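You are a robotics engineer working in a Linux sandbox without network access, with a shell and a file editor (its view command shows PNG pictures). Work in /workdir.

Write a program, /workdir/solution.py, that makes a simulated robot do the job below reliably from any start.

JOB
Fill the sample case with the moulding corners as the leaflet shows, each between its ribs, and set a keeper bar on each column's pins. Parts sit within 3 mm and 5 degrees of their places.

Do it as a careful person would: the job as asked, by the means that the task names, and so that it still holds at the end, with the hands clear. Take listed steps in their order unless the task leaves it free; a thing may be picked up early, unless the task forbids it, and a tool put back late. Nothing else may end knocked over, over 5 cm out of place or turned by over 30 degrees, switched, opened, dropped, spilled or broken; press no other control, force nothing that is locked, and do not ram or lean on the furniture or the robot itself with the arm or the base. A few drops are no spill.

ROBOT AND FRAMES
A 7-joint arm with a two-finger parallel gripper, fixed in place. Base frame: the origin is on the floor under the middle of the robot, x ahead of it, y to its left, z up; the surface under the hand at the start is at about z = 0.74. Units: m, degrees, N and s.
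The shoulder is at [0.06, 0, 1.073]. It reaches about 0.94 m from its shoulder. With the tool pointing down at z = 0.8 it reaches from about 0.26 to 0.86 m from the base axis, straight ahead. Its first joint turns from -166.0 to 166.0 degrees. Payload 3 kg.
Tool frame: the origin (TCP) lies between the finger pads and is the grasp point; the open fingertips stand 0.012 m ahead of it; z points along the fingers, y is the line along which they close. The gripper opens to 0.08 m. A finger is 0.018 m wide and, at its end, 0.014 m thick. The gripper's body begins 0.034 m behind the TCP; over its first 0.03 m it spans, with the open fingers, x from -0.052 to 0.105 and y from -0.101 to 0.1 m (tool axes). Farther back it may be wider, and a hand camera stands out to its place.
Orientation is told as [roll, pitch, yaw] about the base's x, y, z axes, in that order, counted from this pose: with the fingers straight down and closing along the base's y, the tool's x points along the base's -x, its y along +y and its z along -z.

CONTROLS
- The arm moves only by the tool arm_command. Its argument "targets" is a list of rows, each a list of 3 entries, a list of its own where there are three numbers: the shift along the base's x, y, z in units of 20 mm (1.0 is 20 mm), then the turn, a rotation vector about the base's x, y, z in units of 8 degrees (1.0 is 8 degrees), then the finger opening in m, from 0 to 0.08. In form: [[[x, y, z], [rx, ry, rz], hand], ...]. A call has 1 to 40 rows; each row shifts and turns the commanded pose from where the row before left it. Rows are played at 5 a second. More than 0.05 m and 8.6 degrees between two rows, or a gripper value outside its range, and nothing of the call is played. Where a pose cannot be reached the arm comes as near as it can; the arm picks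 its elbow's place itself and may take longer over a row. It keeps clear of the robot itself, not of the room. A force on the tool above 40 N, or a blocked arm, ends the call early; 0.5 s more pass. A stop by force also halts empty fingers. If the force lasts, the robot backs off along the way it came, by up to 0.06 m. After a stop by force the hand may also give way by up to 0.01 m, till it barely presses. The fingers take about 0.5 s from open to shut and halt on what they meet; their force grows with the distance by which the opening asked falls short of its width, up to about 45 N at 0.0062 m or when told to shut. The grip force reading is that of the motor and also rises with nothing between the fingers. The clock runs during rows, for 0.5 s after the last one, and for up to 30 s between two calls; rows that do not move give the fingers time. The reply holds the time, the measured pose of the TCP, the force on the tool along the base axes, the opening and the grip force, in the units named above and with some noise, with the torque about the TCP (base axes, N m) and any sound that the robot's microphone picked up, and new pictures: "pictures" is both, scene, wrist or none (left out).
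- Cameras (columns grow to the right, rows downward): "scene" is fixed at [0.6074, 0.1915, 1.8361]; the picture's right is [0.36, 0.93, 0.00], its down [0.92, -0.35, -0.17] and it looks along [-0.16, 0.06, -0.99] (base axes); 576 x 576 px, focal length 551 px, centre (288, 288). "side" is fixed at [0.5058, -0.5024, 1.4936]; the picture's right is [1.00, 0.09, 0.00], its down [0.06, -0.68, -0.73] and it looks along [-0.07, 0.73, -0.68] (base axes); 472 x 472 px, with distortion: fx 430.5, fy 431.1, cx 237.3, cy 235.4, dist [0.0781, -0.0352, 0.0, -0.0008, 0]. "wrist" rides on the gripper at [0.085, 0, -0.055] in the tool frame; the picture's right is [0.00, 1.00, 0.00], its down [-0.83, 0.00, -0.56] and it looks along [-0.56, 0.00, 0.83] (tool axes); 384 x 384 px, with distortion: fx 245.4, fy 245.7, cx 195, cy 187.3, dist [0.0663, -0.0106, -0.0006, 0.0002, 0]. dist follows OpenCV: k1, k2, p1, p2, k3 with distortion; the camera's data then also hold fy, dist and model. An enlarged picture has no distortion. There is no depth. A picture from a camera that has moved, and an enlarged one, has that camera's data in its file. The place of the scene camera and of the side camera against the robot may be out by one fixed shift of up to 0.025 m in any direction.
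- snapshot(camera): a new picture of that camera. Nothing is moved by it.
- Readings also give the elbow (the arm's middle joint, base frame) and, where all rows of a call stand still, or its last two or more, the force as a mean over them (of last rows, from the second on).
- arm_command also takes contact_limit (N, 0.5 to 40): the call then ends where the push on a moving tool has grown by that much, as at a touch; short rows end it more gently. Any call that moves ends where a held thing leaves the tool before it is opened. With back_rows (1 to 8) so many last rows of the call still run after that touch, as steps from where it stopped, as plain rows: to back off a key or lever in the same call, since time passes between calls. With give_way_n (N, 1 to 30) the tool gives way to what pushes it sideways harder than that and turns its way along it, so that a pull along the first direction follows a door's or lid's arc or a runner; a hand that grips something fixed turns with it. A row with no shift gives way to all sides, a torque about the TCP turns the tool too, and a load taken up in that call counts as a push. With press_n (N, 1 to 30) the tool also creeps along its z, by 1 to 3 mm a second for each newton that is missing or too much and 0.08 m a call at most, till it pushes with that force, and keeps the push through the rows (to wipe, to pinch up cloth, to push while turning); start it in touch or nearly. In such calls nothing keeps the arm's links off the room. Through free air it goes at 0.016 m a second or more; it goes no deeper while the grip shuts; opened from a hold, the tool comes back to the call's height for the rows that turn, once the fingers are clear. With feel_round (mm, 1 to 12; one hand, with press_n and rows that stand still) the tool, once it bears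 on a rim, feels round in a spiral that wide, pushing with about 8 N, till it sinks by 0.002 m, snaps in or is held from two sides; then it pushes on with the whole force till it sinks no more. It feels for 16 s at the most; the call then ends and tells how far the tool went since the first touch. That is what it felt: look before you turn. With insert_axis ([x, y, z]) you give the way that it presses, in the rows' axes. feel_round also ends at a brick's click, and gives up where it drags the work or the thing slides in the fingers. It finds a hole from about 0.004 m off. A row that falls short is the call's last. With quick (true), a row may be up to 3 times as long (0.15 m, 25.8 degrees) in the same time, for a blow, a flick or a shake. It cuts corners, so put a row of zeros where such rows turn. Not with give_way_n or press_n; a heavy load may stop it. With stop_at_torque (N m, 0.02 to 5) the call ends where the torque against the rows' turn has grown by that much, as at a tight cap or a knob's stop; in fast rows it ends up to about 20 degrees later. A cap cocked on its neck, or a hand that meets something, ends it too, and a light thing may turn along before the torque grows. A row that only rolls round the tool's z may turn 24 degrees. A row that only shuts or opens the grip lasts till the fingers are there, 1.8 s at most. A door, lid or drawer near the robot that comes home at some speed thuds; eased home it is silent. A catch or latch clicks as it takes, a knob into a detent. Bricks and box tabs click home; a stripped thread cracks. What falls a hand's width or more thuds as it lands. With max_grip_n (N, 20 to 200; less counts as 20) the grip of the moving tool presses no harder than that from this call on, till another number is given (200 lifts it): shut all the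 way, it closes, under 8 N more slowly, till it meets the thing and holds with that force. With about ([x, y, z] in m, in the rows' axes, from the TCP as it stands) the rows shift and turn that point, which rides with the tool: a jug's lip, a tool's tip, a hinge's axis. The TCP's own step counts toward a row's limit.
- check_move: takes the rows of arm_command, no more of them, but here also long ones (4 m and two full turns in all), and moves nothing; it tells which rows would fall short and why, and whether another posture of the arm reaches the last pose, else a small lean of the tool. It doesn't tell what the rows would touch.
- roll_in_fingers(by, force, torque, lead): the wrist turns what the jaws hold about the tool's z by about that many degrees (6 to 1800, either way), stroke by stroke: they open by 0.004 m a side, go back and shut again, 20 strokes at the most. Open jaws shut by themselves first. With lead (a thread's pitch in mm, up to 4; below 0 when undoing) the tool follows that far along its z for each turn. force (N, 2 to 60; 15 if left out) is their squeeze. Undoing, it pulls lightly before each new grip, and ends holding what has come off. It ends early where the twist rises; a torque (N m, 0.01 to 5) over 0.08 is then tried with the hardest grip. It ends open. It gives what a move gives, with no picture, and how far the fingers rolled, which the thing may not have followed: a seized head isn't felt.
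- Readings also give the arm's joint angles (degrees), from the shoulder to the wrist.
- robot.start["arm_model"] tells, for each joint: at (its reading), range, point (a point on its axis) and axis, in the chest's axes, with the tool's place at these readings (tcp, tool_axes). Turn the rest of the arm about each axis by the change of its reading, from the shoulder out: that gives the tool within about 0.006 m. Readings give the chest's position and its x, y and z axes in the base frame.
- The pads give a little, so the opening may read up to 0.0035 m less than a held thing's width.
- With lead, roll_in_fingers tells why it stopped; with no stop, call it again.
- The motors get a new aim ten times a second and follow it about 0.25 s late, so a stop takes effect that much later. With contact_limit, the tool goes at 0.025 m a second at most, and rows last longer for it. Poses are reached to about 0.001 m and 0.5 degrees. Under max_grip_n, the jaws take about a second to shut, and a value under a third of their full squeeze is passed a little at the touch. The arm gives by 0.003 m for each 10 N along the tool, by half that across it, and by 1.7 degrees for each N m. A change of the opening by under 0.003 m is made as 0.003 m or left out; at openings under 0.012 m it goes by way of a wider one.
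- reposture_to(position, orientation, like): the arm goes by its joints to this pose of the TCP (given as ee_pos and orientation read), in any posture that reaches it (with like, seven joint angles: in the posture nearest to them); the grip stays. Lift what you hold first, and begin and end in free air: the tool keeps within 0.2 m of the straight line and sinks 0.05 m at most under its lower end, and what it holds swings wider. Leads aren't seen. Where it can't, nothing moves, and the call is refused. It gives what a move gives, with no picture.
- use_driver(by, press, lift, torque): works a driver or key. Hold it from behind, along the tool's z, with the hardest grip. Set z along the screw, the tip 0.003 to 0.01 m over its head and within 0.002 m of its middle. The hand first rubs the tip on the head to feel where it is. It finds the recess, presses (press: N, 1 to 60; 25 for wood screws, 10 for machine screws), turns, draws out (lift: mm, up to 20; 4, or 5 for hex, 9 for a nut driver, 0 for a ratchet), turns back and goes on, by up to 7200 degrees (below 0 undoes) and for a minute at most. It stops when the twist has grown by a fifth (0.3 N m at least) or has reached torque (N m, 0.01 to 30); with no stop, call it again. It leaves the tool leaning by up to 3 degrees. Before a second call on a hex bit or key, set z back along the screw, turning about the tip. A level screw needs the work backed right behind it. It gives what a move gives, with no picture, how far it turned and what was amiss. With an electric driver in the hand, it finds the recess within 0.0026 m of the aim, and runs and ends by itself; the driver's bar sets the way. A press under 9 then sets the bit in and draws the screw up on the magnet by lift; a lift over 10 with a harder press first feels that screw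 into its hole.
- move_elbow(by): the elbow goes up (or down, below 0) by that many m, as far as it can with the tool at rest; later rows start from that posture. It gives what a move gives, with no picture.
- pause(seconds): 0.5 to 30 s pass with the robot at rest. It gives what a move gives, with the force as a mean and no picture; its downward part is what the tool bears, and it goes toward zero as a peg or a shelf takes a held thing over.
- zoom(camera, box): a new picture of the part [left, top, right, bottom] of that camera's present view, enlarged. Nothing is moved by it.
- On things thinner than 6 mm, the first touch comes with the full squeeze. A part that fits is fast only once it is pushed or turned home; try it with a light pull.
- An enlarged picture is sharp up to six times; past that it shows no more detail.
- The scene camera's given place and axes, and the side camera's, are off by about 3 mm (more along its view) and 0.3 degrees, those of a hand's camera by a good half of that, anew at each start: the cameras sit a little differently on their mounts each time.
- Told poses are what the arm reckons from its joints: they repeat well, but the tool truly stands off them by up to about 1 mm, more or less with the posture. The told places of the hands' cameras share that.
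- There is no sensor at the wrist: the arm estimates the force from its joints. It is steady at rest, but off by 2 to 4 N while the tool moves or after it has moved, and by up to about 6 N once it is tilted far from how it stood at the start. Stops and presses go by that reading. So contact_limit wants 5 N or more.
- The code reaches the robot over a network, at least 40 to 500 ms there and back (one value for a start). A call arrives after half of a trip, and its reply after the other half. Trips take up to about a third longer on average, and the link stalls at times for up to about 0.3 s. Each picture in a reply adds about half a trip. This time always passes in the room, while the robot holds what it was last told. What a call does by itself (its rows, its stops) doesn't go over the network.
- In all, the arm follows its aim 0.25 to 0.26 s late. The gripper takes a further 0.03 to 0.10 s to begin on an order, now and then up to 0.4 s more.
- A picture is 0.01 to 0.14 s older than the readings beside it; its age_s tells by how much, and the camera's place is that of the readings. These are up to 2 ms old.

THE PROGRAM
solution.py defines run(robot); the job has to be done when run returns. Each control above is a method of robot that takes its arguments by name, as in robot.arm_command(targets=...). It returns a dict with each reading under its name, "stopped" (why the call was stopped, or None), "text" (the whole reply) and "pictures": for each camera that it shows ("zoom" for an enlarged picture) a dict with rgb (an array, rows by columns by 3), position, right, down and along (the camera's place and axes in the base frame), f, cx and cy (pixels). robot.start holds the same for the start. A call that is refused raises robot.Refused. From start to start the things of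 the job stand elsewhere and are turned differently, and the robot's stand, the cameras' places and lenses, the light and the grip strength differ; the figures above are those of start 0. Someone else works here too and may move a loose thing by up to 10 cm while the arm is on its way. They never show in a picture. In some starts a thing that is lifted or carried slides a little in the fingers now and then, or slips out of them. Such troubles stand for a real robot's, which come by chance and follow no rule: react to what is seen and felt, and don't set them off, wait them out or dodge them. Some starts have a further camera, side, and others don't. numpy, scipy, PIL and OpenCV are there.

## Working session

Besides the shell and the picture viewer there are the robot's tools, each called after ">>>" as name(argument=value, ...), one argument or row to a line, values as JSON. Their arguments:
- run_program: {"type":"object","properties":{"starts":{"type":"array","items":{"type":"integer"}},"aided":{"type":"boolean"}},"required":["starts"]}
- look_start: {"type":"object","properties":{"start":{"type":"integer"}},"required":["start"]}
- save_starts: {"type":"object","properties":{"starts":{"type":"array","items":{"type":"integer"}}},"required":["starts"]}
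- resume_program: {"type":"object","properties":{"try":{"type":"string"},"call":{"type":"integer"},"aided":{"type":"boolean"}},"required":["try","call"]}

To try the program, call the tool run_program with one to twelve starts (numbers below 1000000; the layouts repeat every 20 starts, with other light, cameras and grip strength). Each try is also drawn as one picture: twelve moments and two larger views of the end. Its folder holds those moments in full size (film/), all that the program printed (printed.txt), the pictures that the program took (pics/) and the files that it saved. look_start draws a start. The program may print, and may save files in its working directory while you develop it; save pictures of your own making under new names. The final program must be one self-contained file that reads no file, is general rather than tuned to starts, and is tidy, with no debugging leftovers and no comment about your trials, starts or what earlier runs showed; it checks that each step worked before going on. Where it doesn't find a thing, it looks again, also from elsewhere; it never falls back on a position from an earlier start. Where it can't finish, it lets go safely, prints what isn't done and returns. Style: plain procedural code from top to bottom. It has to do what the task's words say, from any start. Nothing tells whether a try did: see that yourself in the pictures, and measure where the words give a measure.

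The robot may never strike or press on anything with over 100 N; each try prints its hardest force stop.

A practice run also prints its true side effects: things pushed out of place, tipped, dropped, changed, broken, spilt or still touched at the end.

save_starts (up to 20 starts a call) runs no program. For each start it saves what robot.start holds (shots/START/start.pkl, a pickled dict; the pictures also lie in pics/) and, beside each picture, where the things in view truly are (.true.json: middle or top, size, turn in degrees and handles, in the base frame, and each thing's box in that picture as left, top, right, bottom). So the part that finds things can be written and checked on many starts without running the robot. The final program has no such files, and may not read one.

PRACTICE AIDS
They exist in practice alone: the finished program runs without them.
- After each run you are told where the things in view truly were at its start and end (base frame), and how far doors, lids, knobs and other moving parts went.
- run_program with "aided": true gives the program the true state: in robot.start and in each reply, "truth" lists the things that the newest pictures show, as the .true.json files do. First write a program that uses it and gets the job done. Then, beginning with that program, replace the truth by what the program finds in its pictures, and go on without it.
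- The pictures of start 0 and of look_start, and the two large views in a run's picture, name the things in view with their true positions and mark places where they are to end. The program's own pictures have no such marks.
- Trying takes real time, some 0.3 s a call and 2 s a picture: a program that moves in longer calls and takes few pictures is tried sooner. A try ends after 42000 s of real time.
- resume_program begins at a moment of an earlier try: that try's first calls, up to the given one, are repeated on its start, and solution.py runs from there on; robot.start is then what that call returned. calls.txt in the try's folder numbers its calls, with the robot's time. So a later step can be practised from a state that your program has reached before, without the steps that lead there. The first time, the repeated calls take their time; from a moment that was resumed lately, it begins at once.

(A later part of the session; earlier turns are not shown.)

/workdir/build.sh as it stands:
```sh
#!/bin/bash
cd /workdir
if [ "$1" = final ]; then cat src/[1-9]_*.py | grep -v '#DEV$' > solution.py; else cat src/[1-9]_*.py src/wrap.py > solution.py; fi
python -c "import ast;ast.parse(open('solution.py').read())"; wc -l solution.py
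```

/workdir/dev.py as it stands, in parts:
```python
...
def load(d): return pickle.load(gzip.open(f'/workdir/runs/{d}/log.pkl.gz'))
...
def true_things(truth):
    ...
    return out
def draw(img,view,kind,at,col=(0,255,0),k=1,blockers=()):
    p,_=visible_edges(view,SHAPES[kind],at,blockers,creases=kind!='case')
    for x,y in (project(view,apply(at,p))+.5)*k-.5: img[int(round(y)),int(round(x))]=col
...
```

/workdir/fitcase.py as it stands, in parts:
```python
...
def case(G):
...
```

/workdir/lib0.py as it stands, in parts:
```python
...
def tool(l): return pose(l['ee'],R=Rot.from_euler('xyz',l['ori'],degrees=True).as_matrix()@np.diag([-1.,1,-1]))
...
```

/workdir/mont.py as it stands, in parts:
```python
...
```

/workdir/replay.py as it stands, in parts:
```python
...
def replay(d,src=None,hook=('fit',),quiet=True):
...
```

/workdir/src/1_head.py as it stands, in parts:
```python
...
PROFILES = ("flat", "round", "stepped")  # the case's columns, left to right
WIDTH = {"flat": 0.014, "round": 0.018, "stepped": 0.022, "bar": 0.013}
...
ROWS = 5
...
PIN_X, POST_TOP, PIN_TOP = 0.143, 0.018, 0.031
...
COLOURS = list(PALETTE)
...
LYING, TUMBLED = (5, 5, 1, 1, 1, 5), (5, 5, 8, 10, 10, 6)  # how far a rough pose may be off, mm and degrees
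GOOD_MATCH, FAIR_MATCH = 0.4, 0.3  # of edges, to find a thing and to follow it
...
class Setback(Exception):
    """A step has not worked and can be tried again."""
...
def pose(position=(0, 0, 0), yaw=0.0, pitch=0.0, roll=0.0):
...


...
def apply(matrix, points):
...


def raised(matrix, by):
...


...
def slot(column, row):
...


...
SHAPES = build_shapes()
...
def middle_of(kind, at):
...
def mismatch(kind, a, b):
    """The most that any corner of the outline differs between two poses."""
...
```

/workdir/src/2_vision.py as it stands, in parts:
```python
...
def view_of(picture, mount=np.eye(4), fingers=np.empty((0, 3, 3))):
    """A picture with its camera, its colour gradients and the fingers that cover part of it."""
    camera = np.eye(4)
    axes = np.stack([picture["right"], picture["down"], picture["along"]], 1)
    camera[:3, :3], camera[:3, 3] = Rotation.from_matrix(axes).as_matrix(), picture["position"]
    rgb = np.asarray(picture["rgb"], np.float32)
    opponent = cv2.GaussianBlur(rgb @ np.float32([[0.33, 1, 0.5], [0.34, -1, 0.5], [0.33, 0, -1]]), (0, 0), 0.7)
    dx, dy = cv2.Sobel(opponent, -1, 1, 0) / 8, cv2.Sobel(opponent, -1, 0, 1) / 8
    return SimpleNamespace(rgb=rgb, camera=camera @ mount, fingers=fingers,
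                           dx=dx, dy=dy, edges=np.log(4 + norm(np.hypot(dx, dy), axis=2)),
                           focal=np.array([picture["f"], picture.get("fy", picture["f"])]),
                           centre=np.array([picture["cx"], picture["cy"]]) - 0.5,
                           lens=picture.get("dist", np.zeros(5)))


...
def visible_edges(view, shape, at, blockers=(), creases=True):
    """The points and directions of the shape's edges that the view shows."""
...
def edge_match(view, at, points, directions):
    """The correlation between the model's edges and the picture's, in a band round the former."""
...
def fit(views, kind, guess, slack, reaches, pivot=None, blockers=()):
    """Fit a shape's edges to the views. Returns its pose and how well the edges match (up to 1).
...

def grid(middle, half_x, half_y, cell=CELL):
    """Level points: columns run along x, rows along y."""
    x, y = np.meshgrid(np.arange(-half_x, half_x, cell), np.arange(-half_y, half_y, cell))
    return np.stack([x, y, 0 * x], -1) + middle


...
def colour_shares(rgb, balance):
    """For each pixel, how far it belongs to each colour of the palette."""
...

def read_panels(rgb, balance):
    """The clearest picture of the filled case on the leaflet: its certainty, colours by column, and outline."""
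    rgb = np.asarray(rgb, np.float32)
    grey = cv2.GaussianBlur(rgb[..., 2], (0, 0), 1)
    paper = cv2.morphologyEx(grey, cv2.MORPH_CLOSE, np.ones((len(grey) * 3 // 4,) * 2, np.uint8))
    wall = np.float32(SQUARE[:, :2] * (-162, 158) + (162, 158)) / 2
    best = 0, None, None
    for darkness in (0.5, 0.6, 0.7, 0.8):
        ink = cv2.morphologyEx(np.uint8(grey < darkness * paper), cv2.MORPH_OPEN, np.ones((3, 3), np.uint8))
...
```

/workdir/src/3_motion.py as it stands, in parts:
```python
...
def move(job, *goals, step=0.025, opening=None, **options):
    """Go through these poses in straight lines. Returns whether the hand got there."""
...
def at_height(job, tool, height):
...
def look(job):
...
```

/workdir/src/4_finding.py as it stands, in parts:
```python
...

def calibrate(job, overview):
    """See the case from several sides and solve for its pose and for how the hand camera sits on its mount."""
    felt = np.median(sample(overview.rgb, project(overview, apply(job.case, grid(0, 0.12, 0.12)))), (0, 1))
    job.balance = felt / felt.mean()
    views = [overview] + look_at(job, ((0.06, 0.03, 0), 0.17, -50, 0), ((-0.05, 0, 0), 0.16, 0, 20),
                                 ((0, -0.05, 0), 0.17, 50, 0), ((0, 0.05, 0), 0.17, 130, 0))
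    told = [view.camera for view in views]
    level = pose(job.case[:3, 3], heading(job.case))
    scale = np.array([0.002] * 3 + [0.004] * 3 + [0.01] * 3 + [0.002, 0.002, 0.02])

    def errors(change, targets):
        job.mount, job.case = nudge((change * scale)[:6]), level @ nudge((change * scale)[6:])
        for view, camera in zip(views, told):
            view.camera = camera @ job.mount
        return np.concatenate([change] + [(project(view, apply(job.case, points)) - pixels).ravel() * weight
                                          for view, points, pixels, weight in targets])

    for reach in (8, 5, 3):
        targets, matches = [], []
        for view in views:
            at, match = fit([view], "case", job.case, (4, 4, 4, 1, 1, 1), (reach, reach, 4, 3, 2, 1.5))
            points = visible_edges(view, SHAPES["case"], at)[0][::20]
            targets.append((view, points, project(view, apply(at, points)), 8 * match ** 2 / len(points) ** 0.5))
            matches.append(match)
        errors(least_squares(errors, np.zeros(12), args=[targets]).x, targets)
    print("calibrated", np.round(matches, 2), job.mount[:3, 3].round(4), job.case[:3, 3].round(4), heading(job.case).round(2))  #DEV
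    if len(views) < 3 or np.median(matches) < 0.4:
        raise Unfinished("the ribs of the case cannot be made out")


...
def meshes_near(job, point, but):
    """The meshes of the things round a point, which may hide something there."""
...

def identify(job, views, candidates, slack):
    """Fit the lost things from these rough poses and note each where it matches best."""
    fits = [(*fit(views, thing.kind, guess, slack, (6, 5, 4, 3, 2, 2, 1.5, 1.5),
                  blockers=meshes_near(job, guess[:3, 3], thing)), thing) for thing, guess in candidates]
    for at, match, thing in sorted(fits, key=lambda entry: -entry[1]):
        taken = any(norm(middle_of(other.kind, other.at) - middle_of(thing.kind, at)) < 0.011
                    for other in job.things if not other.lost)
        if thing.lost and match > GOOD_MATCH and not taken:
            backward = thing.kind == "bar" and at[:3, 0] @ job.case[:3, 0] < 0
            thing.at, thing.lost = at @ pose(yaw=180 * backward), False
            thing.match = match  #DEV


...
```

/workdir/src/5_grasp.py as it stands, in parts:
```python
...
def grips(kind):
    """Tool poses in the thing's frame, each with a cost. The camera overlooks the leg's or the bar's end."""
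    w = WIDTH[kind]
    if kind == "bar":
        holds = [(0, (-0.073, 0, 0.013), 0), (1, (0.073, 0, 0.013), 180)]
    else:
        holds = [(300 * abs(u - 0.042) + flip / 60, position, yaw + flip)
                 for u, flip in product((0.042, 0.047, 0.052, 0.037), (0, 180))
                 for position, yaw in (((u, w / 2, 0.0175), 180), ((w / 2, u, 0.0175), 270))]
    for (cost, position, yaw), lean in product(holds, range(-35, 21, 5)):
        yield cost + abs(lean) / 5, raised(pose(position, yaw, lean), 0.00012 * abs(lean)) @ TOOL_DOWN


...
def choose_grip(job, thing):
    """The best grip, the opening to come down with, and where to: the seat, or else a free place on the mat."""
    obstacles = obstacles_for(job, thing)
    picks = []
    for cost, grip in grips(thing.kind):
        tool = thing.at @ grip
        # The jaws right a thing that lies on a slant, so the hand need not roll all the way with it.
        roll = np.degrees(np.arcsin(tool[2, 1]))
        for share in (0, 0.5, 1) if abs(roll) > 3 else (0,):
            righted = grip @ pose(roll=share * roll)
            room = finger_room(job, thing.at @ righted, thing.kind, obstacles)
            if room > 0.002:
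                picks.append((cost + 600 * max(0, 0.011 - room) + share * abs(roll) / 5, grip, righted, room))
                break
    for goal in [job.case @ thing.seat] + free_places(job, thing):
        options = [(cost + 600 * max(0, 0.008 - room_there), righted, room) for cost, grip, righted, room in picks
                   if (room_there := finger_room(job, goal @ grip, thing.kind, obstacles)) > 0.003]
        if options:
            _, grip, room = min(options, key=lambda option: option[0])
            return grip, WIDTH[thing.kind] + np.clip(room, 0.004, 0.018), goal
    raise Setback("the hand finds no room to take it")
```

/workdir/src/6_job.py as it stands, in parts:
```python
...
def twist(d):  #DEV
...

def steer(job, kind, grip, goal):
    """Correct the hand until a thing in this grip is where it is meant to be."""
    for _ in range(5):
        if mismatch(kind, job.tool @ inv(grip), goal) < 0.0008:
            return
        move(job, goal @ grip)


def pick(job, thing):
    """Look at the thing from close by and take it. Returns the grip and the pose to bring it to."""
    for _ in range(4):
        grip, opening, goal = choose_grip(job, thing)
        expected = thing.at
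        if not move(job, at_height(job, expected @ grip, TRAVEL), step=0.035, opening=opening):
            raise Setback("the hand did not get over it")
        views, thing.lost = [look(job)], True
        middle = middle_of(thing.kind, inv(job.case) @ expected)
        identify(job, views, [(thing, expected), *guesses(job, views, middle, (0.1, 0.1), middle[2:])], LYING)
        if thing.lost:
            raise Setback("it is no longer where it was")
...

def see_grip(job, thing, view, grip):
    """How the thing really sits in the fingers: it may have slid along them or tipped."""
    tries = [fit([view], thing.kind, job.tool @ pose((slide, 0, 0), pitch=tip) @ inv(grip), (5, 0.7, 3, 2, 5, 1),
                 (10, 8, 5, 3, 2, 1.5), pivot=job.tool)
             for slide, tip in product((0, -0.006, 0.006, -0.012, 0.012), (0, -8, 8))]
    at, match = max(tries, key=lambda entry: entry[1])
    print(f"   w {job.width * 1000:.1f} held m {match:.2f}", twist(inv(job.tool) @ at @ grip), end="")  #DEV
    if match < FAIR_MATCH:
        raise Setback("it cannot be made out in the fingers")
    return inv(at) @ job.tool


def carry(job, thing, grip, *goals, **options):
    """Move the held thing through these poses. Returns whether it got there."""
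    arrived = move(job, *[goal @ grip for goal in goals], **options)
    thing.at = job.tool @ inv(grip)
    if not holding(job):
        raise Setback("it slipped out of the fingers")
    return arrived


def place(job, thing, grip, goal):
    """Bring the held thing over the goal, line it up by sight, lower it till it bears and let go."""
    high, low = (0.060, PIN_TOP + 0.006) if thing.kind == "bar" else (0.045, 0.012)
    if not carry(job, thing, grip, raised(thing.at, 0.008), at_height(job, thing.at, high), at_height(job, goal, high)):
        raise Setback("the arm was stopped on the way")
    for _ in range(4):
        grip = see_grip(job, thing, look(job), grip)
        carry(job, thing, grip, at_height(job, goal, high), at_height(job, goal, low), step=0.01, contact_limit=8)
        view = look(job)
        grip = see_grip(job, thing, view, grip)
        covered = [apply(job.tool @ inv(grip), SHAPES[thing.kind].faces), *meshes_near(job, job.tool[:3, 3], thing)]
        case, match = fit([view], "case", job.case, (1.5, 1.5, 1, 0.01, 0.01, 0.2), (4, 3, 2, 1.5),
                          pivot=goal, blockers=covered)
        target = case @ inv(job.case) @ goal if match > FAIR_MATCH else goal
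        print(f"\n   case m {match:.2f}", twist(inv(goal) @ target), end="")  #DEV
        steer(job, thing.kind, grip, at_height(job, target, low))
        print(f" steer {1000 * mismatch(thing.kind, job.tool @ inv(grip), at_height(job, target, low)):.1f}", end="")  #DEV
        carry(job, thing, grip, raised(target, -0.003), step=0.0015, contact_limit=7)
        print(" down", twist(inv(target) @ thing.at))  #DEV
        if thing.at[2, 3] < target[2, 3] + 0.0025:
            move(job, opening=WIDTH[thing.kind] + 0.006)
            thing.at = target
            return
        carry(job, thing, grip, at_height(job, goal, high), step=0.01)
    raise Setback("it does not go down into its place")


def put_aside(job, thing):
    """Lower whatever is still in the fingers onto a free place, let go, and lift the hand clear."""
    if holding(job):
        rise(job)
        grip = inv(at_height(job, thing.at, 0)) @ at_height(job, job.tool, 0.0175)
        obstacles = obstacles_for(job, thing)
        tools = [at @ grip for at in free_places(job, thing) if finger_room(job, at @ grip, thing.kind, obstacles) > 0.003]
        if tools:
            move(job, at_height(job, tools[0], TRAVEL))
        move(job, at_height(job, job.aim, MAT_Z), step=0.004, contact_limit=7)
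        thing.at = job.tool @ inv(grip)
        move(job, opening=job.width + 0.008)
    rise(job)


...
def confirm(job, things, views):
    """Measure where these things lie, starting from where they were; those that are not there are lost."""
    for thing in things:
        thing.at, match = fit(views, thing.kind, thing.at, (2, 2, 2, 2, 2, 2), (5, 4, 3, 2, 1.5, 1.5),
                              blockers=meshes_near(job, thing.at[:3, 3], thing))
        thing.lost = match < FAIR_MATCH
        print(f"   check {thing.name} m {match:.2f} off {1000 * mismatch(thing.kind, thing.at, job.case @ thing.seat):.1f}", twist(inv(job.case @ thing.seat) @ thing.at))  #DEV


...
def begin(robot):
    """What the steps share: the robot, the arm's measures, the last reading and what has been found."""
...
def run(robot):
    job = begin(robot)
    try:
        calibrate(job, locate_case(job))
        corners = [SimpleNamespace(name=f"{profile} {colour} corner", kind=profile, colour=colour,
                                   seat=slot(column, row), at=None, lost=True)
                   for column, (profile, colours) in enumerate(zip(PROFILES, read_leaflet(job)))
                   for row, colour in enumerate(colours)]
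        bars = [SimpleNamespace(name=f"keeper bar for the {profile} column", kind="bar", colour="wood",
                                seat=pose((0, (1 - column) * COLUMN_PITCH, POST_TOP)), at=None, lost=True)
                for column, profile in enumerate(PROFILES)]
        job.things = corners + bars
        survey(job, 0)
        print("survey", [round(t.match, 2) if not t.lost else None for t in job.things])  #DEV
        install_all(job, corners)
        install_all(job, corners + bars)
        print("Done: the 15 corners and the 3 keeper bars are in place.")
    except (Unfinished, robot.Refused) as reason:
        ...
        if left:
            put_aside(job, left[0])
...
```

View /workdir/v/c.png

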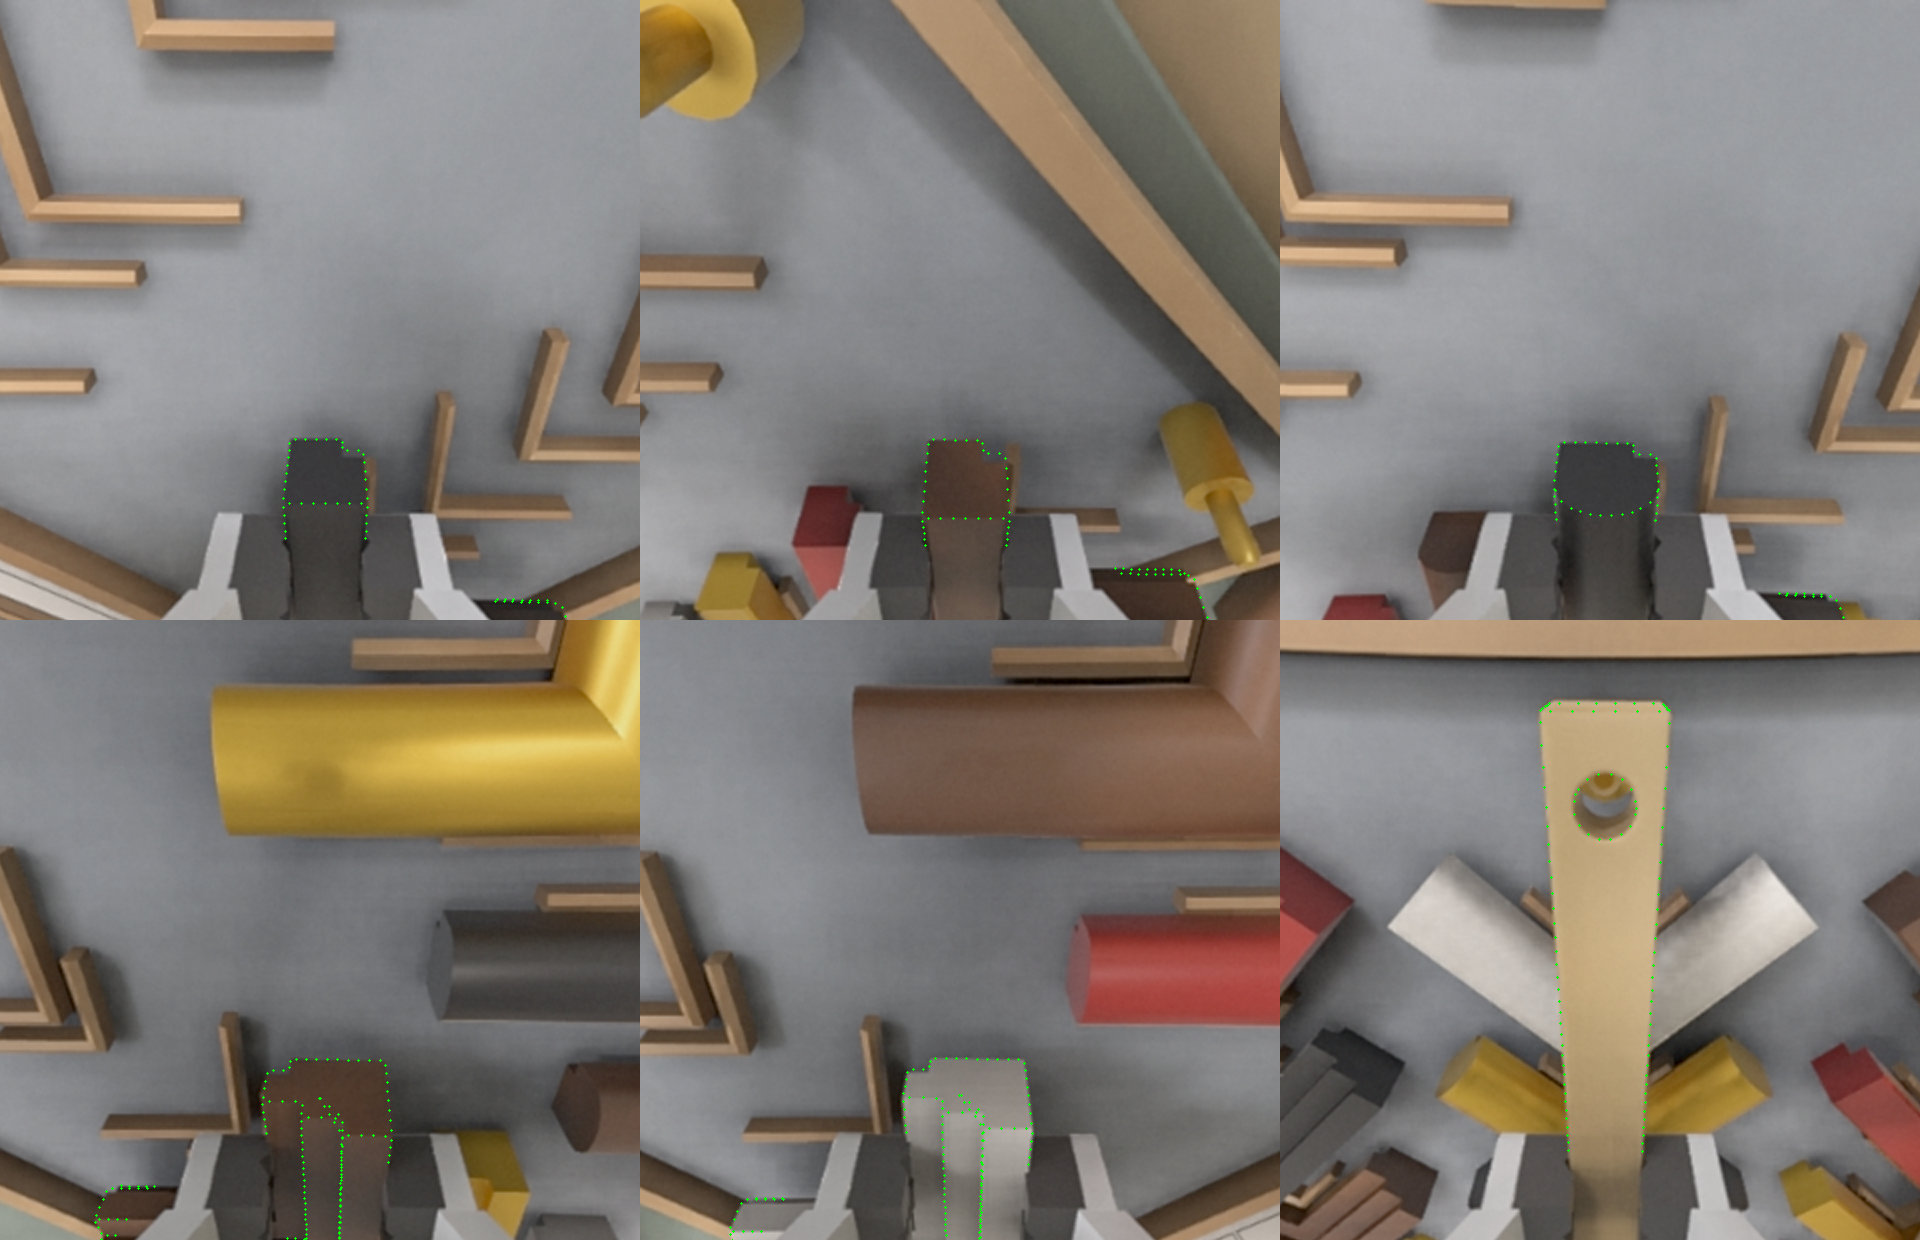

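```bash
cd /workdir && cat > t3.py <<'EOF'
from dev import *
import dev
from replay import replay
rec,job,L=replay('008_start4')
cases=[] # label, views, kind, at, blockers
conf=[e for e in rec if e['caller']=='confirm']
calls=sorted({e['call'] for e in conf})
tight=(.8,.8,.3,.3,.3,.8)
for e in conf[:51]:
    views,kind,guess=e['a'][:3]; bl=e['k']['blockers']
    if kind=='bar': continue
    cases.append(('seat_true',views,kind,e['r'][0],bl))
    for d in (pose((0,0,-.006)),pose((.004,.002,-.003),0,6)):
        cases.append(('seat_off',views,kind,fit(views,kind,guess@d,tight,(3,2,1.5),blockers=bl)[0],bl))
cv=[e['a'][0][0] for e in rec if e['caller']=='calibrate'][:5]
for c,r in product(range(3),range(5)):
    cases.append(('empty',cv[1:],PROFILES[c],fit(cv[1:],PROFILES[c],job.case@slot(c,r),tight,(3,2,1.5))[0],()))
T=true_things(L[0][2]['truth'])
first=min(e['call'] for e in rec if e['caller']=='identify')
for e in rec:
    if e['caller']=='identify' and e['call']==first and e['a'][1]!='bar':
        kind=e['a'][1]; m=middle_of(kind,e['r'][0]); near=[t for t in T if norm(middle_of(t.kind,t.at)-m)<.012]
        if norm(apply(inv(job.case),m)[:2]-(.03,-.223))<.02: continue
        cases.append(('mat_false' if not near else 'mat_true' if near[0].kind==kind else 'mat_other',e['a'][0],kind,e['r'][0],()))
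C=[(l,[(v,*visible_edges(v,SHAPES[k],at,bl)) for v in vs],at) for l,vs,k,at,bl in cases]
allv={id(v):v for c in cases for v in c[1]}.values()
G=lambda a,s:cv2.GaussianBlur(a,(0,0),s)
def variants(v):
    g=norm(np.hypot(v.dx,v.dy),axis=2); lum=G(v.rgb.mean(2),1.5)
    return {'log4':np.log(4+g),'log1.5':np.log(1.5+g),'lum':np.log(4+g*130/(lum+15)),'lcn3':g/(G(g,3)+g+3),'lcn2':g/(G(g,2)+g+2),'lcn2b':(g+1)/(G(g,2)+g+2),'lcn3b':(g+2)/(G(g,3)+g+4),'lumlcn':(lambda g:(g+2)/(G(g,3)+g+4))(g*130/(lum+15))}
V={id(v):variants(v) for v in allv}
for name in next(iter(V.values())):
    for v in allv: v.edges=V[id(v)][name]
    S={}
    for l,ed,at in C:
        ed=[e for e in ed if len(e[1])>=40]
        if ed: S.setdefault(l,[]).append(np.average([edge_match(v,at,p,d) for v,p,d in ed],weights=[len(e[1]) for e in ed]))
    print(f'{name:7}',' | '.join(f'{l} {min(s):.2f} {np.median(s):.2f} {max(s):.2f}' for l,s in S.items()))
EOF
python t3.py
```

```text
log4    seat_true 0.30 0.61 0.76 | seat_off -0.14 0.07 0.35 | empty -0.01 0.04 0.15 | mat_other 0.07 0.36 0.66 | mat_true 0.58 0.75 0.87 | mat_false -0.04 0.07 0.28
log1.5  seat_true 0.34 0.61 0.75 | seat_off -0.13 0.07 0.35 | empty -0.01 0.03 0.14 | mat_other 0.07 0.35 0.65 | mat_true 0.58 0.74 0.86 | mat_false -0.04 0.07 0.28
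lum     seat_true 0.42 0.59 0.75 | seat_off -0.15 0.09 0.33 | empty -0.01 0.04 0.14 | mat_other 0.08 0.35 0.65 | mat_true 0.62 0.76 0.87 | mat_false -0.04 0.06 0.28
lcn3    seat_true 0.44 0.65 0.79 | seat_off -0.15 0.08 0.42 | empty -0.00 0.05 0.14 | mat_other 0.02 0.35 0.64 | mat_true 0.60 0.72 0.85 | mat_false -0.03 0.09 0.33
lcn2    seat_true 0.42 0.62 0.75 | seat_off -0.14 0.08 0.40 | empty -0.00 0.05 0.13 | mat_other -0.00 0.33 0.62 | mat_true 0.56 0.70 0.82 | mat_false -0.02 0.08 0.32
lcn2b   seat_true 0.39 0.58 0.72 | seat_off -0.18 0.06 0.38 | empty 0.03 0.10 0.21 | mat_other -0.08 0.33 0.58 | mat_true 0.45 0.65 0.80 | mat_false -0.06 0.07 0.31
lcn3b   seat_true 0.43 0.64 0.78 | seat_off -0.19 0.06 0.42 | empty 0.05 0.10 0.23 | mat_other -0.05 0.35 0.63 | mat_true 0.52 0.70 0.85 | mat_false -0.05 0.08 0.34
lumlcn  seat_true 0.45 0.65 0.75 | seat_off -0.21 0.08 0.40 | empty 0.02 0.10 0.23 | mat_other -0.02 0.32 0.63 | mat_true 0.56 0.73 0.85 | mat_false -0.06 0.08 0.31
```

```bash
cd /workdir && python - <<'EOF'
import re,glob
def sub(f,a,b):
    s=open(f).read(); assert a in s,(f,a); open(f,'w').write(s.replace(a,b))
f='src/2_vision.py'
sub(f,'''    return SimpleNamespace(rgb=rgb, camera=camera @ mount, fingers=fingers,
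                           dx=dx, dy=dy, edges=np.log(4 + norm(np.hypot(dx, dy), axis=2)),
''','''    contrast = norm(np.hypot(dx, dy), axis=2) / (cv2.GaussianBlur(rgb.mean(2), (0, 0), 1.5) + 15)
    return SimpleNamespace(rgb=rgb, camera=camera @ mount, fingers=fingers,
                           dx=dx, dy=dy, edges=np.log(0.03 + contrast),
''')
sub(f,'''def grid(''','''def follow(views, kind, expected, alternatives, slack, **options):
    """Fit a thing where it is expected; a freer fit from another pose wins only if it is clearly better."""
    at, match = fit(views, kind, expected, (0.5, 0.5, 0.4, 0.3, 0.4, 0.5), (3, 2, 1.5, 1.5), **options)
    fits = [fit(views, kind, guess, slack, (10, 8, 5, 3, 2, 1.5), **options) for guess in alternatives]
    rival = max(fits, key=lambda entry: entry[1])
    return rival if rival[1] > match + 0.04 else (at, match)


def grid(''')
s=open(f).read(); a=s.index('def read_panels')
s=s[:a]+'''def read_panel(panel, balance):
    """The colours by column in a picture of the case at 2 mm a pixel, and how sure the least sure one is."""
    shares = colour_shares(panel, balance)
    certainty, colours = 1, []
    for column, profile in enumerate(PROFILES):
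        v = WIDTH[profile] / 2
        legs = [point for u in (0.035, 0.042, 0.049) for point in ((u, v, 0), (v, u, 0))]
        x, y, _ = np.int32([apply(slot(column, row), legs) / 0.002 + (81.5, 79.5, 0) for row in range(ROWS)]).T
        votes = shares[y, x, :ROWS].mean(0)
        rows, chosen = linear_sum_assignment(votes, maximize=True)
        certainty = min(certainty, *votes[rows, chosen])
        colours.append([COLOURS[k] for k in chosen])
    return certainty, colours


def read_panels(rgb, balance):
    """The clearest picture of the filled case on the leaflet: its certainty, its colours and its outline.

    The hand camera sees the leaflet upside down, with the case's near left corner at the top right.
    """
    rgb = np.asarray(rgb, np.float32)
    grey = cv2.GaussianBlur(rgb[..., 2], (0, 0), 1)
    paper = cv2.morphologyEx(grey, cv2.MORPH_CLOSE, np.ones((len(grey) * 3 // 4,) * 2, np.uint8))
    readings = [(0, None, None)]
    for darkness in (0.5, 0.6, 0.7, 0.8):
        ink = cv2.morphologyEx(np.uint8(grey < darkness * paper), cv2.MORPH_OPEN, np.ones((3, 3), np.uint8))
        for contour in cv2.findContours(ink, cv2.RETR_LIST, cv2.CHAIN_APPROX_SIMPLE)[0]:
            hull = cv2.convexHull(contour)
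            outline = np.float32(cv2.approxPolyDP(hull, 0.03 * cv2.arcLength(hull, True), True))[:, 0]
            if len(outline) == 4 and cv2.contourArea(outline) > 2500:
                outline = np.roll(outline, -np.argmax(outline @ (1, -1)), 0)
                warp = cv2.getPerspectiveTransform(outline, np.float32([(0, 158), (162, 158), (162, 0), (0, 0)]))
                readings.append((*read_panel(cv2.warpPerspective(rgb, warp, (162, 158)), balance), outline))
    return max(readings, key=lambda reading: reading[0])


'''
open(f,'w').write(s)
f='src/5_grasp.py'
sub(f,"The camera overlooks the leg's or the bar's end.","The camera should overlook the point or a hole.")
sub(f,"300 * abs(u - 0.042) + flip / 60","300 * abs(u - 0.042) + flip / 60")
sub(f,"(((u, w / 2, 0.0175), 180), ((w / 2, u, 0.0175), 270))","(((u, w / 2, 0.0175), 0), ((w / 2, u, 0.0175), 90))")
sub(f,"cost + 600 * max(0, 0.008 - room_there)","cost + 600 * max(0, 0.006 - room_there)")
f='src/6_job.py'
s=open(f).read(); a=s.index('def see_grip'); b=s.index('def carry')
s=s[:a]+'''def see_grip(job, thing, view, grip):
    """How the thing really sits in the fingers: it may have slid along them or tipped."""
    slid = [job.tool @ pose((slide, 0, 0), pitch=tip) @ inv(grip)
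            for slide, tip in product((0, -0.006, 0.006, -0.012, 0.012), (0, -8, 8))]
    at, match = follow([view], thing.kind, slid[0], slid, (5, 0.7, 3, 2, 5, 1), pivot=job.tool)
    note(f"   w {job.width * 1000:.1f} held m {match:.2f}", twist(inv(job.tool) @ at @ grip))  #DEV
    if match < FAIR_MATCH:
        raise Setback("it cannot be made out in the fingers")
    return inv(at) @ job.tool


'''+s[b:]
a=s.index('    for _ in range(4):\n        grip = see_grip'); b=s.index('def put_aside')
s=s[:a]+'''    grip = see_grip(job, thing, look(job), grip)
    carry(job, thing, grip, at_height(job, goal, high), at_height(job, goal, low), step=0.01, contact_limit=8)
    for _ in range(5):
        view = look(job)
        grip = see_grip(job, thing, view, grip)
        covered = [apply(job.tool @ inv(grip), SHAPES[thing.kind].faces), *meshes_near(job, job.tool[:3, 3], thing)]
        case, match = fit([view], "case", job.case, (1.5, 1.5, 1, 0.01, 0.01, 0.2), (4, 3, 2, 1.5),
                          pivot=goal, blockers=covered)
        target = case @ inv(job.case) @ goal if match > FAIR_MATCH else goal
        note(f"   case m {match:.2f}", twist(inv(goal) @ target), end="")  #DEV
        steer(job, thing, grip, at_height(job, target, low - 0.005))
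        note(f" steer {1000 * mismatch(thing.kind, thing.at, at_height(job, target, low - .005)):.1f}", end="")  #DEV
        carry(job, thing, grip, raised(target, -0.003), step=0.0015, contact_limit=7)
        note(" down", twist(inv(target) @ thing.at))  #DEV
        if thing.at[2, 3] < target[2, 3] + 0.0025:
            move(job, opening=WIDTH[thing.kind] + 0.006)
            thing.at = target
            return
        carry(job, thing, grip, raised(thing.at, 0.007), step=0.005)
    raise Setback("it does not go down into its place")


'''+s[b:]
s=s.replace('(0.060, PIN_TOP + 0.006) if thing.kind == "bar" else (0.045, 0.012)','(0.060, PIN_TOP + 0.008) if thing.kind == "bar" else (0.045, 0.013)')
a=s.index('def steer'); b=s.index('def pick')
s=s[:a]+s[b:]
s=s.replace('''def place(''','''def steer(job, thing, grip, goal):
    """Ease the held thing down to this pose in short moves, each making up for the last one's error."""
    for above in (0.002, 0, 0, 0, 0):
        carry(job, thing, grip, raised(goal, above))
        if mismatch(thing.kind, thing.at, goal) < 0.0008:
            return


def place(''')
s=s.replace('''        thing.at, match = fit(views, thing.kind, thing.at, (2, 2, 2, 2, 2, 2), (5, 4, 3, 2, 1.5, 1.5),
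                              blockers=meshes_near(job, thing.at[:3, 3], thing))
''','''        thing.at, match = follow(views, thing.kind, thing.at, [thing.at, raised(thing.at, 0.005)], TUMBLED,
                                 blockers=meshes_near(job, thing.at[:3, 3], thing))
''')
s=s.replace('''    job = begin(robot)
    try:''','''    job = begin(robot)
    home = job.tool
    try:''').replace('''        print("Done:''','''        move(job, raised(job.tool, 0.05), home)
        print("Done:''')
open(f,'w').write(s)
for f in glob.glob('src/[1-9]_*.py'):
    s=open(f).read(); s=re.sub(r'print\((.*#DEV)',r'note(\1',s).replace('round(t.match, 2) if','round(float(t.match), 2) if'); open(f,'w').write(s)
EOF
cat > src/wrap.py <<'EOF'


def note(*a, **k):
    print(*a, **k)
_run = run
np.set_printoptions(suppress=True)
_dev, _print = open("dev.txt", "w"), print
def note(*a, **k):
    _print(*a, **k, file=_dev, flush=True)
def print(*a, **k):
    note("!!", *a, **k); _print(*a, **k)
class _Tap:
    def __init__(s, robot):
        s._r = robot; s.start = robot.start; s.Refused = robot.Refused; s.log = [("start", {}, dict(robot.start))]
    def __getattr__(s, name):
        def call(**kw):
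            try: r = getattr(s._r, name)(**kw)
            except s._r.Refused as e:
                s.log.append((name, kw, str(e))); note("!! REFUSED", name, e); raise
            s.log.append((name, kw, dict(r)))
            if r.get("stopped") and not ("as much as was asked" in r["stopped"] and kw.get("contact_limit") == 7): note("!! #", len(s.log) - 1, r["stopped"])
            for line in r["text"].splitlines():
                if "sound" in line or "heard" in line: note("!! #", len(s.log) - 1, line)
            return r
        return call
def run(robot):
    import pickle, gzip
    tap = _Tap(robot)
    try: _run(tap)
    finally:
        with gzip.open("log.pkl.gz", "wb", compresslevel=1) as f: pickle.dump(tap.log, f)
EOF
cat > summ.py <<'EOF'
import sys,re,glob,numpy as np
for d in sorted(glob.glob(f'/workdir/runs/{sys.argv[1]}*')):
    t=open(d+'/dev.txt').read(); f=lambda p:np.array([float(x) for x in re.findall(p,t)] or [np.nan])
    downs=np.array([[float(x) for x in m.split()] for m in re.findall(r' down \[([^\]]*)\]',t)] or [[0,0,0]])
    print(d.split('/')[-1],'leaf',re.findall(r'leaflet (.*)',t),'pick m',f(r' m (\S+) d ').min(),'held',f(r'held m (\S+)').min(),'case',f(r'case m (\S+)').min(),'check',f(r'check .* m (\S+)').min(),'off',f(r' off (\S+)').max(),'steer',f(r'steer (\S+)').max(),'descents',len(downs),'blocked',(downs[:,2]>2.5).sum(),'None' if 'None' in t else '')
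    for l in t.splitlines():
        if (l.startswith('!!') and 'Done' not in l) or 'found' in l or ' !!' in l: print('    ',l[:170])
EOF
./build.sh; python - <<'EOF'
from dev import *
L=load('008_start4'); bal=np.array([128,129,132.])/129.7
for i,(n,k,r) in enumerate(L):
    if n=='zoom':
        for rgb in (L[i-1][2]['pictures']['wrist']['rgb'],r['pictures']['zoom']['rgb']): print(read_panels(rgb,bal)[:2])
EOF
```

```text
997 solution.py
(np.float32(0.4639531), [['black', 'white', 'gold', 'red', 'brown'], ['red', 'brown', 'black', 'gold', 'white'], ['white', 'gold', 'brown', 'black', 'red']])
(np.float32(0.38690457), [['black', 'white', 'gold', 'red', 'brown'], ['red', 'brown', 'black', 'gold', 'white'], ['white', 'gold', 'brown', 'black', 'red']])
(np.float32(0.4157114), [['black', 'white', 'gold', 'red', 'brown'], ['red', 'brown', 'black', 'gold', 'white'], ['white', 'gold', 'brown', 'black', 'red']])
(np.float32(0.43824697), [['black', 'white', 'gold', 'red', 'brown'], ['red', 'brown', 'black', 'gold', 'white'], ['white', 'gold', 'brown', 'black', 'red']])
```

>>> run_program(
  starts=[13,8,14,1],
  aided=true,
)

```text
start 13: the program ran to its end; ended at 516 s after 294 calls; force stops 1, the hardest at 46 N; side effects: none; picture: runs/009_start13/film.png
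truly, at the start (base frame, m): flat black corner sample middle [0.4, 0.223, 0.76], turned -90.0 degrees; flat white corner sample middle [0.318, -0.223, 0.76], turned 90.0 degrees; flat gold corner sample middle [0.48, 0.223, 0.76], turned -90.0 degrees; flat red corner sample middle [0.4, -0.223, 0.76], turned -90.0 degrees; flat brown corner sample middle [0.56, 0.328, 0.76], turned -90.0 degrees; keeper bar middle [0.437, 0.412, 0.757], turned -90.0 degrees; round red corner sample middle [0.479, -0.328, 0.76], turned 90.0 degrees; round brown corner sample middle [0.319, 0.223, 0.76], turned -90.0 degrees; round black corner sample middle [0.559, -0.223, 0.76], turned -90.0 degrees; round gold corner sample middle [0.399, 0.328, 0.76], turned -90.0 degrees; round white corner sample middle [0.319, -0.328, 0.76], turned 90.0 degrees; keeper bar middle [0.437, -0.398, 0.757], turned -90.0 degrees; stepped white corner sample middle [0.477, 0.328, 0.76], turned -90.0 degrees; stepped gold corner sample middle [0.397, -0.328, 0.76], turned -90.0 degrees; stepped brown corner sample middle [0.557, 0.223, 0.76], turned -90.0 degrees; stepped black corner sample middle [0.321, 0.328, 0.76], turned 90.0 degrees
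truly, at the end (base frame, m): flat black corner sample middle [0.534, 0.099, 0.77], turned -90.0 degrees; flat white corner sample middle [0.486, 0.1, 0.77], turned -90.0 degrees; flat gold corner sample middle [0.438, 0.099, 0.77], turned -90.0 degrees; flat red corner sample middle [0.39, 0.1, 0.77], turned -90.0 degrees; flat brown corner sample middle [0.341, 0.099, 0.77], turned -90.0 degrees; keeper bar middle [0.437, 0.412, 0.757], turned -90.0 degrees; round red corner sample middle [0.533, 0.0, 0.77], turned -90.0 degrees; round brown corner sample middle [0.484, 0.0, 0.77], turned -90.0 degrees; round black corner sample middle [0.436, -0.001, 0.77], turned -90.0 degrees; round gold corner sample middle [0.388, 0.0, 0.77], turned -90.0 degrees; round white corner sample middle [0.34, 0.0, 0.77], turned -90.0 degrees; keeper bar middle [0.437, -0.398, 0.757], turned -90.0 degrees; stepped white corner sample middle [0.532, -0.101, 0.77], turned -90.0 degrees; stepped gold corner sample middle [0.397, -0.328, 0.76], turned -90.0 degrees; stepped brown corner sample middle [0.557, 0.223, 0.76], turned -90.0 degrees; stepped black corner sample middle [0.321, 0.328, 0.76], turned 90.0 degrees
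round white corner: it slipped out of the fingers
stepped gold corner: the fingers met something on the way down
stepped gold corner: the fingers met something on the way down
stepped gold corner: the fingers met something on the way down
stepped gold corner: the fingers met something on the way down
stepped gold corner: the fingers met something on the way down
stepped gold corner: the fingers met something on the way down
stepped gold corner: the fingers met something on the way down
stepped gold corner: the fingers met something on the way down
stepped gold corner: the fingers met something on the way down
stepped gold corner: the fingers met something on the way down
Stopped: the stepped gold corner could not be seated. Not in place: stepped gold corner, stepped brown corner, stepped black corner, stepped red corner, keeper bar for the flat column, keeper bar for the round column, keeper bar for the stepped column.

start 8: the program ran to its end; ended at 711 s after 347 calls; force stops 0; side effects: none; picture: runs/009_start8/film.png
truly, at the start (base frame, m): flat black corner sample middle [0.196, 0.582, 0.76], turned -45.0 degrees; flat white corner sample middle [0.453, 0.209, 0.76], turned 135.0 degrees; flat gold corner sample middle [0.253, 0.639, 0.76], turned -45.0 degrees; flat red corner sample middle [0.511, 0.267, 0.76], turned -45.0 degrees; flat brown corner sample middle [0.235, 0.769, 0.76], turned -45.0 degrees; keeper bar middle [0.088, 0.742, 0.757], turned -45.0 degrees; round red corner sample middle [0.642, 0.248, 0.76], turned 135.0 degrees; round brown corner sample middle [0.138, 0.524, 0.76], turned -45.0 degrees; round black corner sample middle [0.65, 0.37, 0.76], turned -155.0 degrees; round gold corner sample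 middle [0.121, 0.655, 0.76], turned -45.0 degrees; round white corner sample middle [0.528, 0.135, 0.76], turned 135.0 degrees; keeper bar middle [0.661, 0.169, 0.757], turned -45.0 degrees; stepped white corner sample middle [0.176, 0.711, 0.76], turned -45.0 degrees; stepped gold corner sample middle [0.584, 0.19, 0.76], turned -45.0 degrees; stepped brown corner sample middle [0.307, 0.693, 0.76], turned -45.0 degrees; stepped black corner sample middle [0.066, 0.6, 0.76], turned 135.0 degrees
truly, at the end (base frame, m): flat black corner sample middle [0.378, 0.59, 0.77], turned -45.0 degrees; flat white corner sample middle [0.344, 0.556, 0.77], turned -45.0 degrees; flat gold corner sample middle [0.31, 0.522, 0.77], turned -45.0 degrees; flat red corner sample middle [0.275, 0.488, 0.77], turned -45.0 degrees; flat brown corner sample middle [0.242, 0.453, 0.77], turned -46.0 degrees; keeper bar middle [0.309, 0.521, 0.785], turned -45.0 degrees; round red corner sample middle [0.447, 0.518, 0.77], turned -45.0 degrees; round brown corner sample middle [0.414, 0.484, 0.77], turned -45.0 degrees; round black corner sample middle [0.379, 0.45, 0.77], turned -46.0 degrees; round gold corner sample middle [0.346, 0.416, 0.77], turned -45.0 degrees; round white corner sample middle [0.311, 0.383, 0.77], turned -45.0 degrees; keeper bar middle [0.379, 0.451, 0.785], turned -45.0 degrees; stepped white corner sample middle [0.517, 0.447, 0.77], turned -45.0 degrees; stepped gold corner sample middle [0.483, 0.413, 0.77], turned -45.0 degrees; stepped brown corner sample middle [0.449, 0.378, 0.77], turned -45.0 degrees; stepped black corner sample middle [0.416, 0.344, 0.77], turned -45.0 degrees
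stepped gold corner: the jaws closed to 0 mm
flat brown corner: it is no longer where it was
Done: the 15 corners and the 3 keeper bars are in place.

start 14: the program ran to its end; ended at 524 s after 314 calls; force stops 0; side effects: none; picture: runs/009_start14/film.png
truly, at the start (base frame, m): flat black corner sample middle [0.6, 0.173, 0.76], turned -90.0 degrees; flat white corner sample middle [0.509, -0.268, 0.76], turned 164.0 degrees; flat gold corner sample middle [0.68, 0.173, 0.76], turned -90.0 degrees; flat red corner sample middle [0.6, -0.273, 0.76], turned -90.0 degrees; flat brown corner sample middle [0.76, 0.278, 0.76], turned -90.0 degrees; keeper bar middle [0.637, 0.362, 0.757], turned -90.0 degrees; round red corner sample middle [0.689, -0.376, 0.76], turned 3.0 degrees; round brown corner sample middle [0.519, 0.173, 0.76], turned -90.0 degrees; round black corner sample middle [0.759, -0.273, 0.76], turned -90.0 degrees; round gold corner sample middle [0.599, 0.278, 0.76], turned -90.0 degrees; round white corner sample middle [0.519, -0.378, 0.76], turned 90.0 degrees; keeper bar middle [0.637, -0.448, 0.757], turned -90.0 degrees; stepped white corner sample middle [0.677, 0.278, 0.76], turned -90.0 degrees; stepped gold corner sample middle [0.597, -0.378, 0.76], turned -90.0 degrees; stepped brown corner sample middle [0.757, 0.173, 0.76], turned -90.0 degrees; stepped black corner sample middle [0.521, 0.278, 0.76], turned 90.0 degrees
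truly, at the end (base frame, m): flat black corner sample middle [0.734, 0.05, 0.77], turned -90.0 degrees; flat white corner sample middle [0.686, 0.05, 0.77], turned -90.0 degrees; flat gold corner sample middle [0.639, 0.05, 0.77], turned -90.0 degrees; flat red corner sample middle [0.591, 0.05, 0.77], turned -90.0 degrees; flat brown corner sample middle [0.542, 0.049, 0.77], turned -90.0 degrees; keeper bar middle [0.637, 0.05, 0.785], turned -90.0 degrees; round red corner sample middle [0.733, -0.049, 0.77], turned -90.0 degrees; round brown corner sample middle [0.685, -0.049, 0.77], turned -90.0 degrees; round black corner sample middle [0.637, -0.05, 0.77], turned -90.0 degrees; round gold corner sample middle [0.589, -0.05, 0.77], turned -90.0 degrees; round white corner sample middle [0.541, -0.05, 0.77], turned -90.0 degrees; keeper bar middle [0.637, -0.05, 0.785], turned -90.0 degrees; stepped white corner sample middle [0.732, -0.149, 0.77], turned -90.0 degrees; stepped gold corner sample middle [0.684, -0.15, 0.77], turned -90.0 degrees; stepped brown corner sample middle [0.635, -0.15, 0.77], turned -90.0 degrees; stepped black corner sample middle [0.587, -0.15, 0.77], turned -90.0 degrees
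Done: the 15 corners and the 3 keeper bars are in place.

start 1: the program ran to its end; ended at 584 s after 326 calls; force stops 0; side effects: none; picture: runs/009_start1/film.png
truly, at the start (base frame, m): flat black corner sample middle [0.196, 0.441, 0.76], turned -45.0 degrees; flat white corner sample middle [0.453, 0.067, 0.76], turned 135.0 degrees; flat gold corner sample middle [0.253, 0.497, 0.76], turned -45.0 degrees; flat red corner sample middle [0.511, 0.125, 0.76], turned -45.0 degrees; flat brown corner sample middle [0.235, 0.628, 0.76], turned -45.0 degrees; keeper bar middle [0.088, 0.6, 0.757], turned -45.0 degrees; round red corner sample middle [0.642, 0.107, 0.76], turned 135.0 degrees; round brown corner sample middle [0.138, 0.383, 0.76], turned -45.0 degrees; round black corner sample middle [0.623, 0.237, 0.76], turned -45.0 degrees; round gold corner sample middle [0.121, 0.514, 0.76], turned -45.0 degrees; round white corner sample middle [0.528, -0.006, 0.76], turned 135.0 degrees; keeper bar middle [0.661, 0.028, 0.757], turned -45.0 degrees; stepped white corner sample middle [0.176, 0.569, 0.76], turned -45.0 degrees; stepped gold corner sample middle [0.584, 0.049, 0.76], turned -45.0 degrees; stepped brown corner sample middle [0.307, 0.552, 0.76], turned -45.0 degrees; stepped black corner sample middle [0.066, 0.459, 0.76], turned 135.0 degrees
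truly, at the end (base frame, m): flat black corner sample middle [0.378, 0.449, 0.77], turned -45.0 degrees; flat white corner sample middle [0.344, 0.415, 0.77], turned -45.0 degrees; flat gold corner sample middle [0.309, 0.38, 0.77], turned -45.0 degrees; flat red corner sample middle [0.276, 0.347, 0.77], turned -46.0 degrees; flat brown corner sample middle [0.242, 0.313, 0.77], turned -45.0 degrees; keeper bar middle [0.309, 0.38, 0.785], turned -45.0 degrees; round red corner sample middle [0.448, 0.377, 0.77], turned -45.0 degrees; round brown corner sample middle [0.414, 0.342, 0.77], turned -45.0 degrees; round black corner sample middle [0.38, 0.309, 0.77], turned -45.0 degrees; round gold corner sample middle [0.345, 0.275, 0.77], turned -45.0 degrees; round white corner sample middle [0.312, 0.242, 0.77], turned -44.0 degrees; keeper bar middle [0.38, 0.309, 0.785], turned -45.0 degrees; stepped white corner sample middle [0.518, 0.305, 0.77], turned -45.0 degrees; stepped gold corner sample middle [0.484, 0.271, 0.77], turned -45.0 degrees; stepped brown corner sample middle [0.449, 0.238, 0.77], turned -45.0 degrees; stepped black corner sample middle [0.415, 0.203, 0.77], turned -45.0 degrees
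flat black corner: the fingers met something on the way down
Done: the 15 corners and the 3 keeper bars are in place.
```

```bash
cd /workdir; python summ.py 009
```

```text
009_start1 leaf ['0.26 True'] pick m 0.54 held 0.48 case 0.41 check 0.44 off 1.9 steer 0.8 descents 19 blocked 0 
     !! # 28 stopped in row 8: the force on the tool changed by as much as was asked; the commanded pose now lies on the row's line, as far along as the tool got
     !! flat black corner: the fingers met something on the way down
        found [-40.7 239.7  -8.3] yaw 134.6 tilt 0.6 0.64Traceback (most recent call last):
  File "/workdir/summ.py", line 5, in <module>
    print(d.split('/')[-1],'leaf',re.findall(r'leaflet (.*)',t),'pick m',f(r' m (\S+) d ').min(),'held',f(r'held m (\S+)').min(),'case',f(r'case m (\S+)').min(),'check',f(r'check .* m (\S+)').min(),'off',f(r' off (\S+)').max(),'steer',f(r'steer (\S+)').max(),'descents',len(downs),'blocked',(downs[:,2]>2.5).sum(),'None' if 'None' in t else '')
                                                                                                                                                                                                                                           ~^^^^^^^^^^^^^^^^
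  File "/workdir/summ.py", line 3, in <lambda>
    t=open(d+'/dev.txt').read(); f=lambda p:np.array([float(x) for x in re.findall(p,t)] or [np.nan])
                                                      ~~~~~^^^
ValueError: could not convert string to float: '0.7!!'
```

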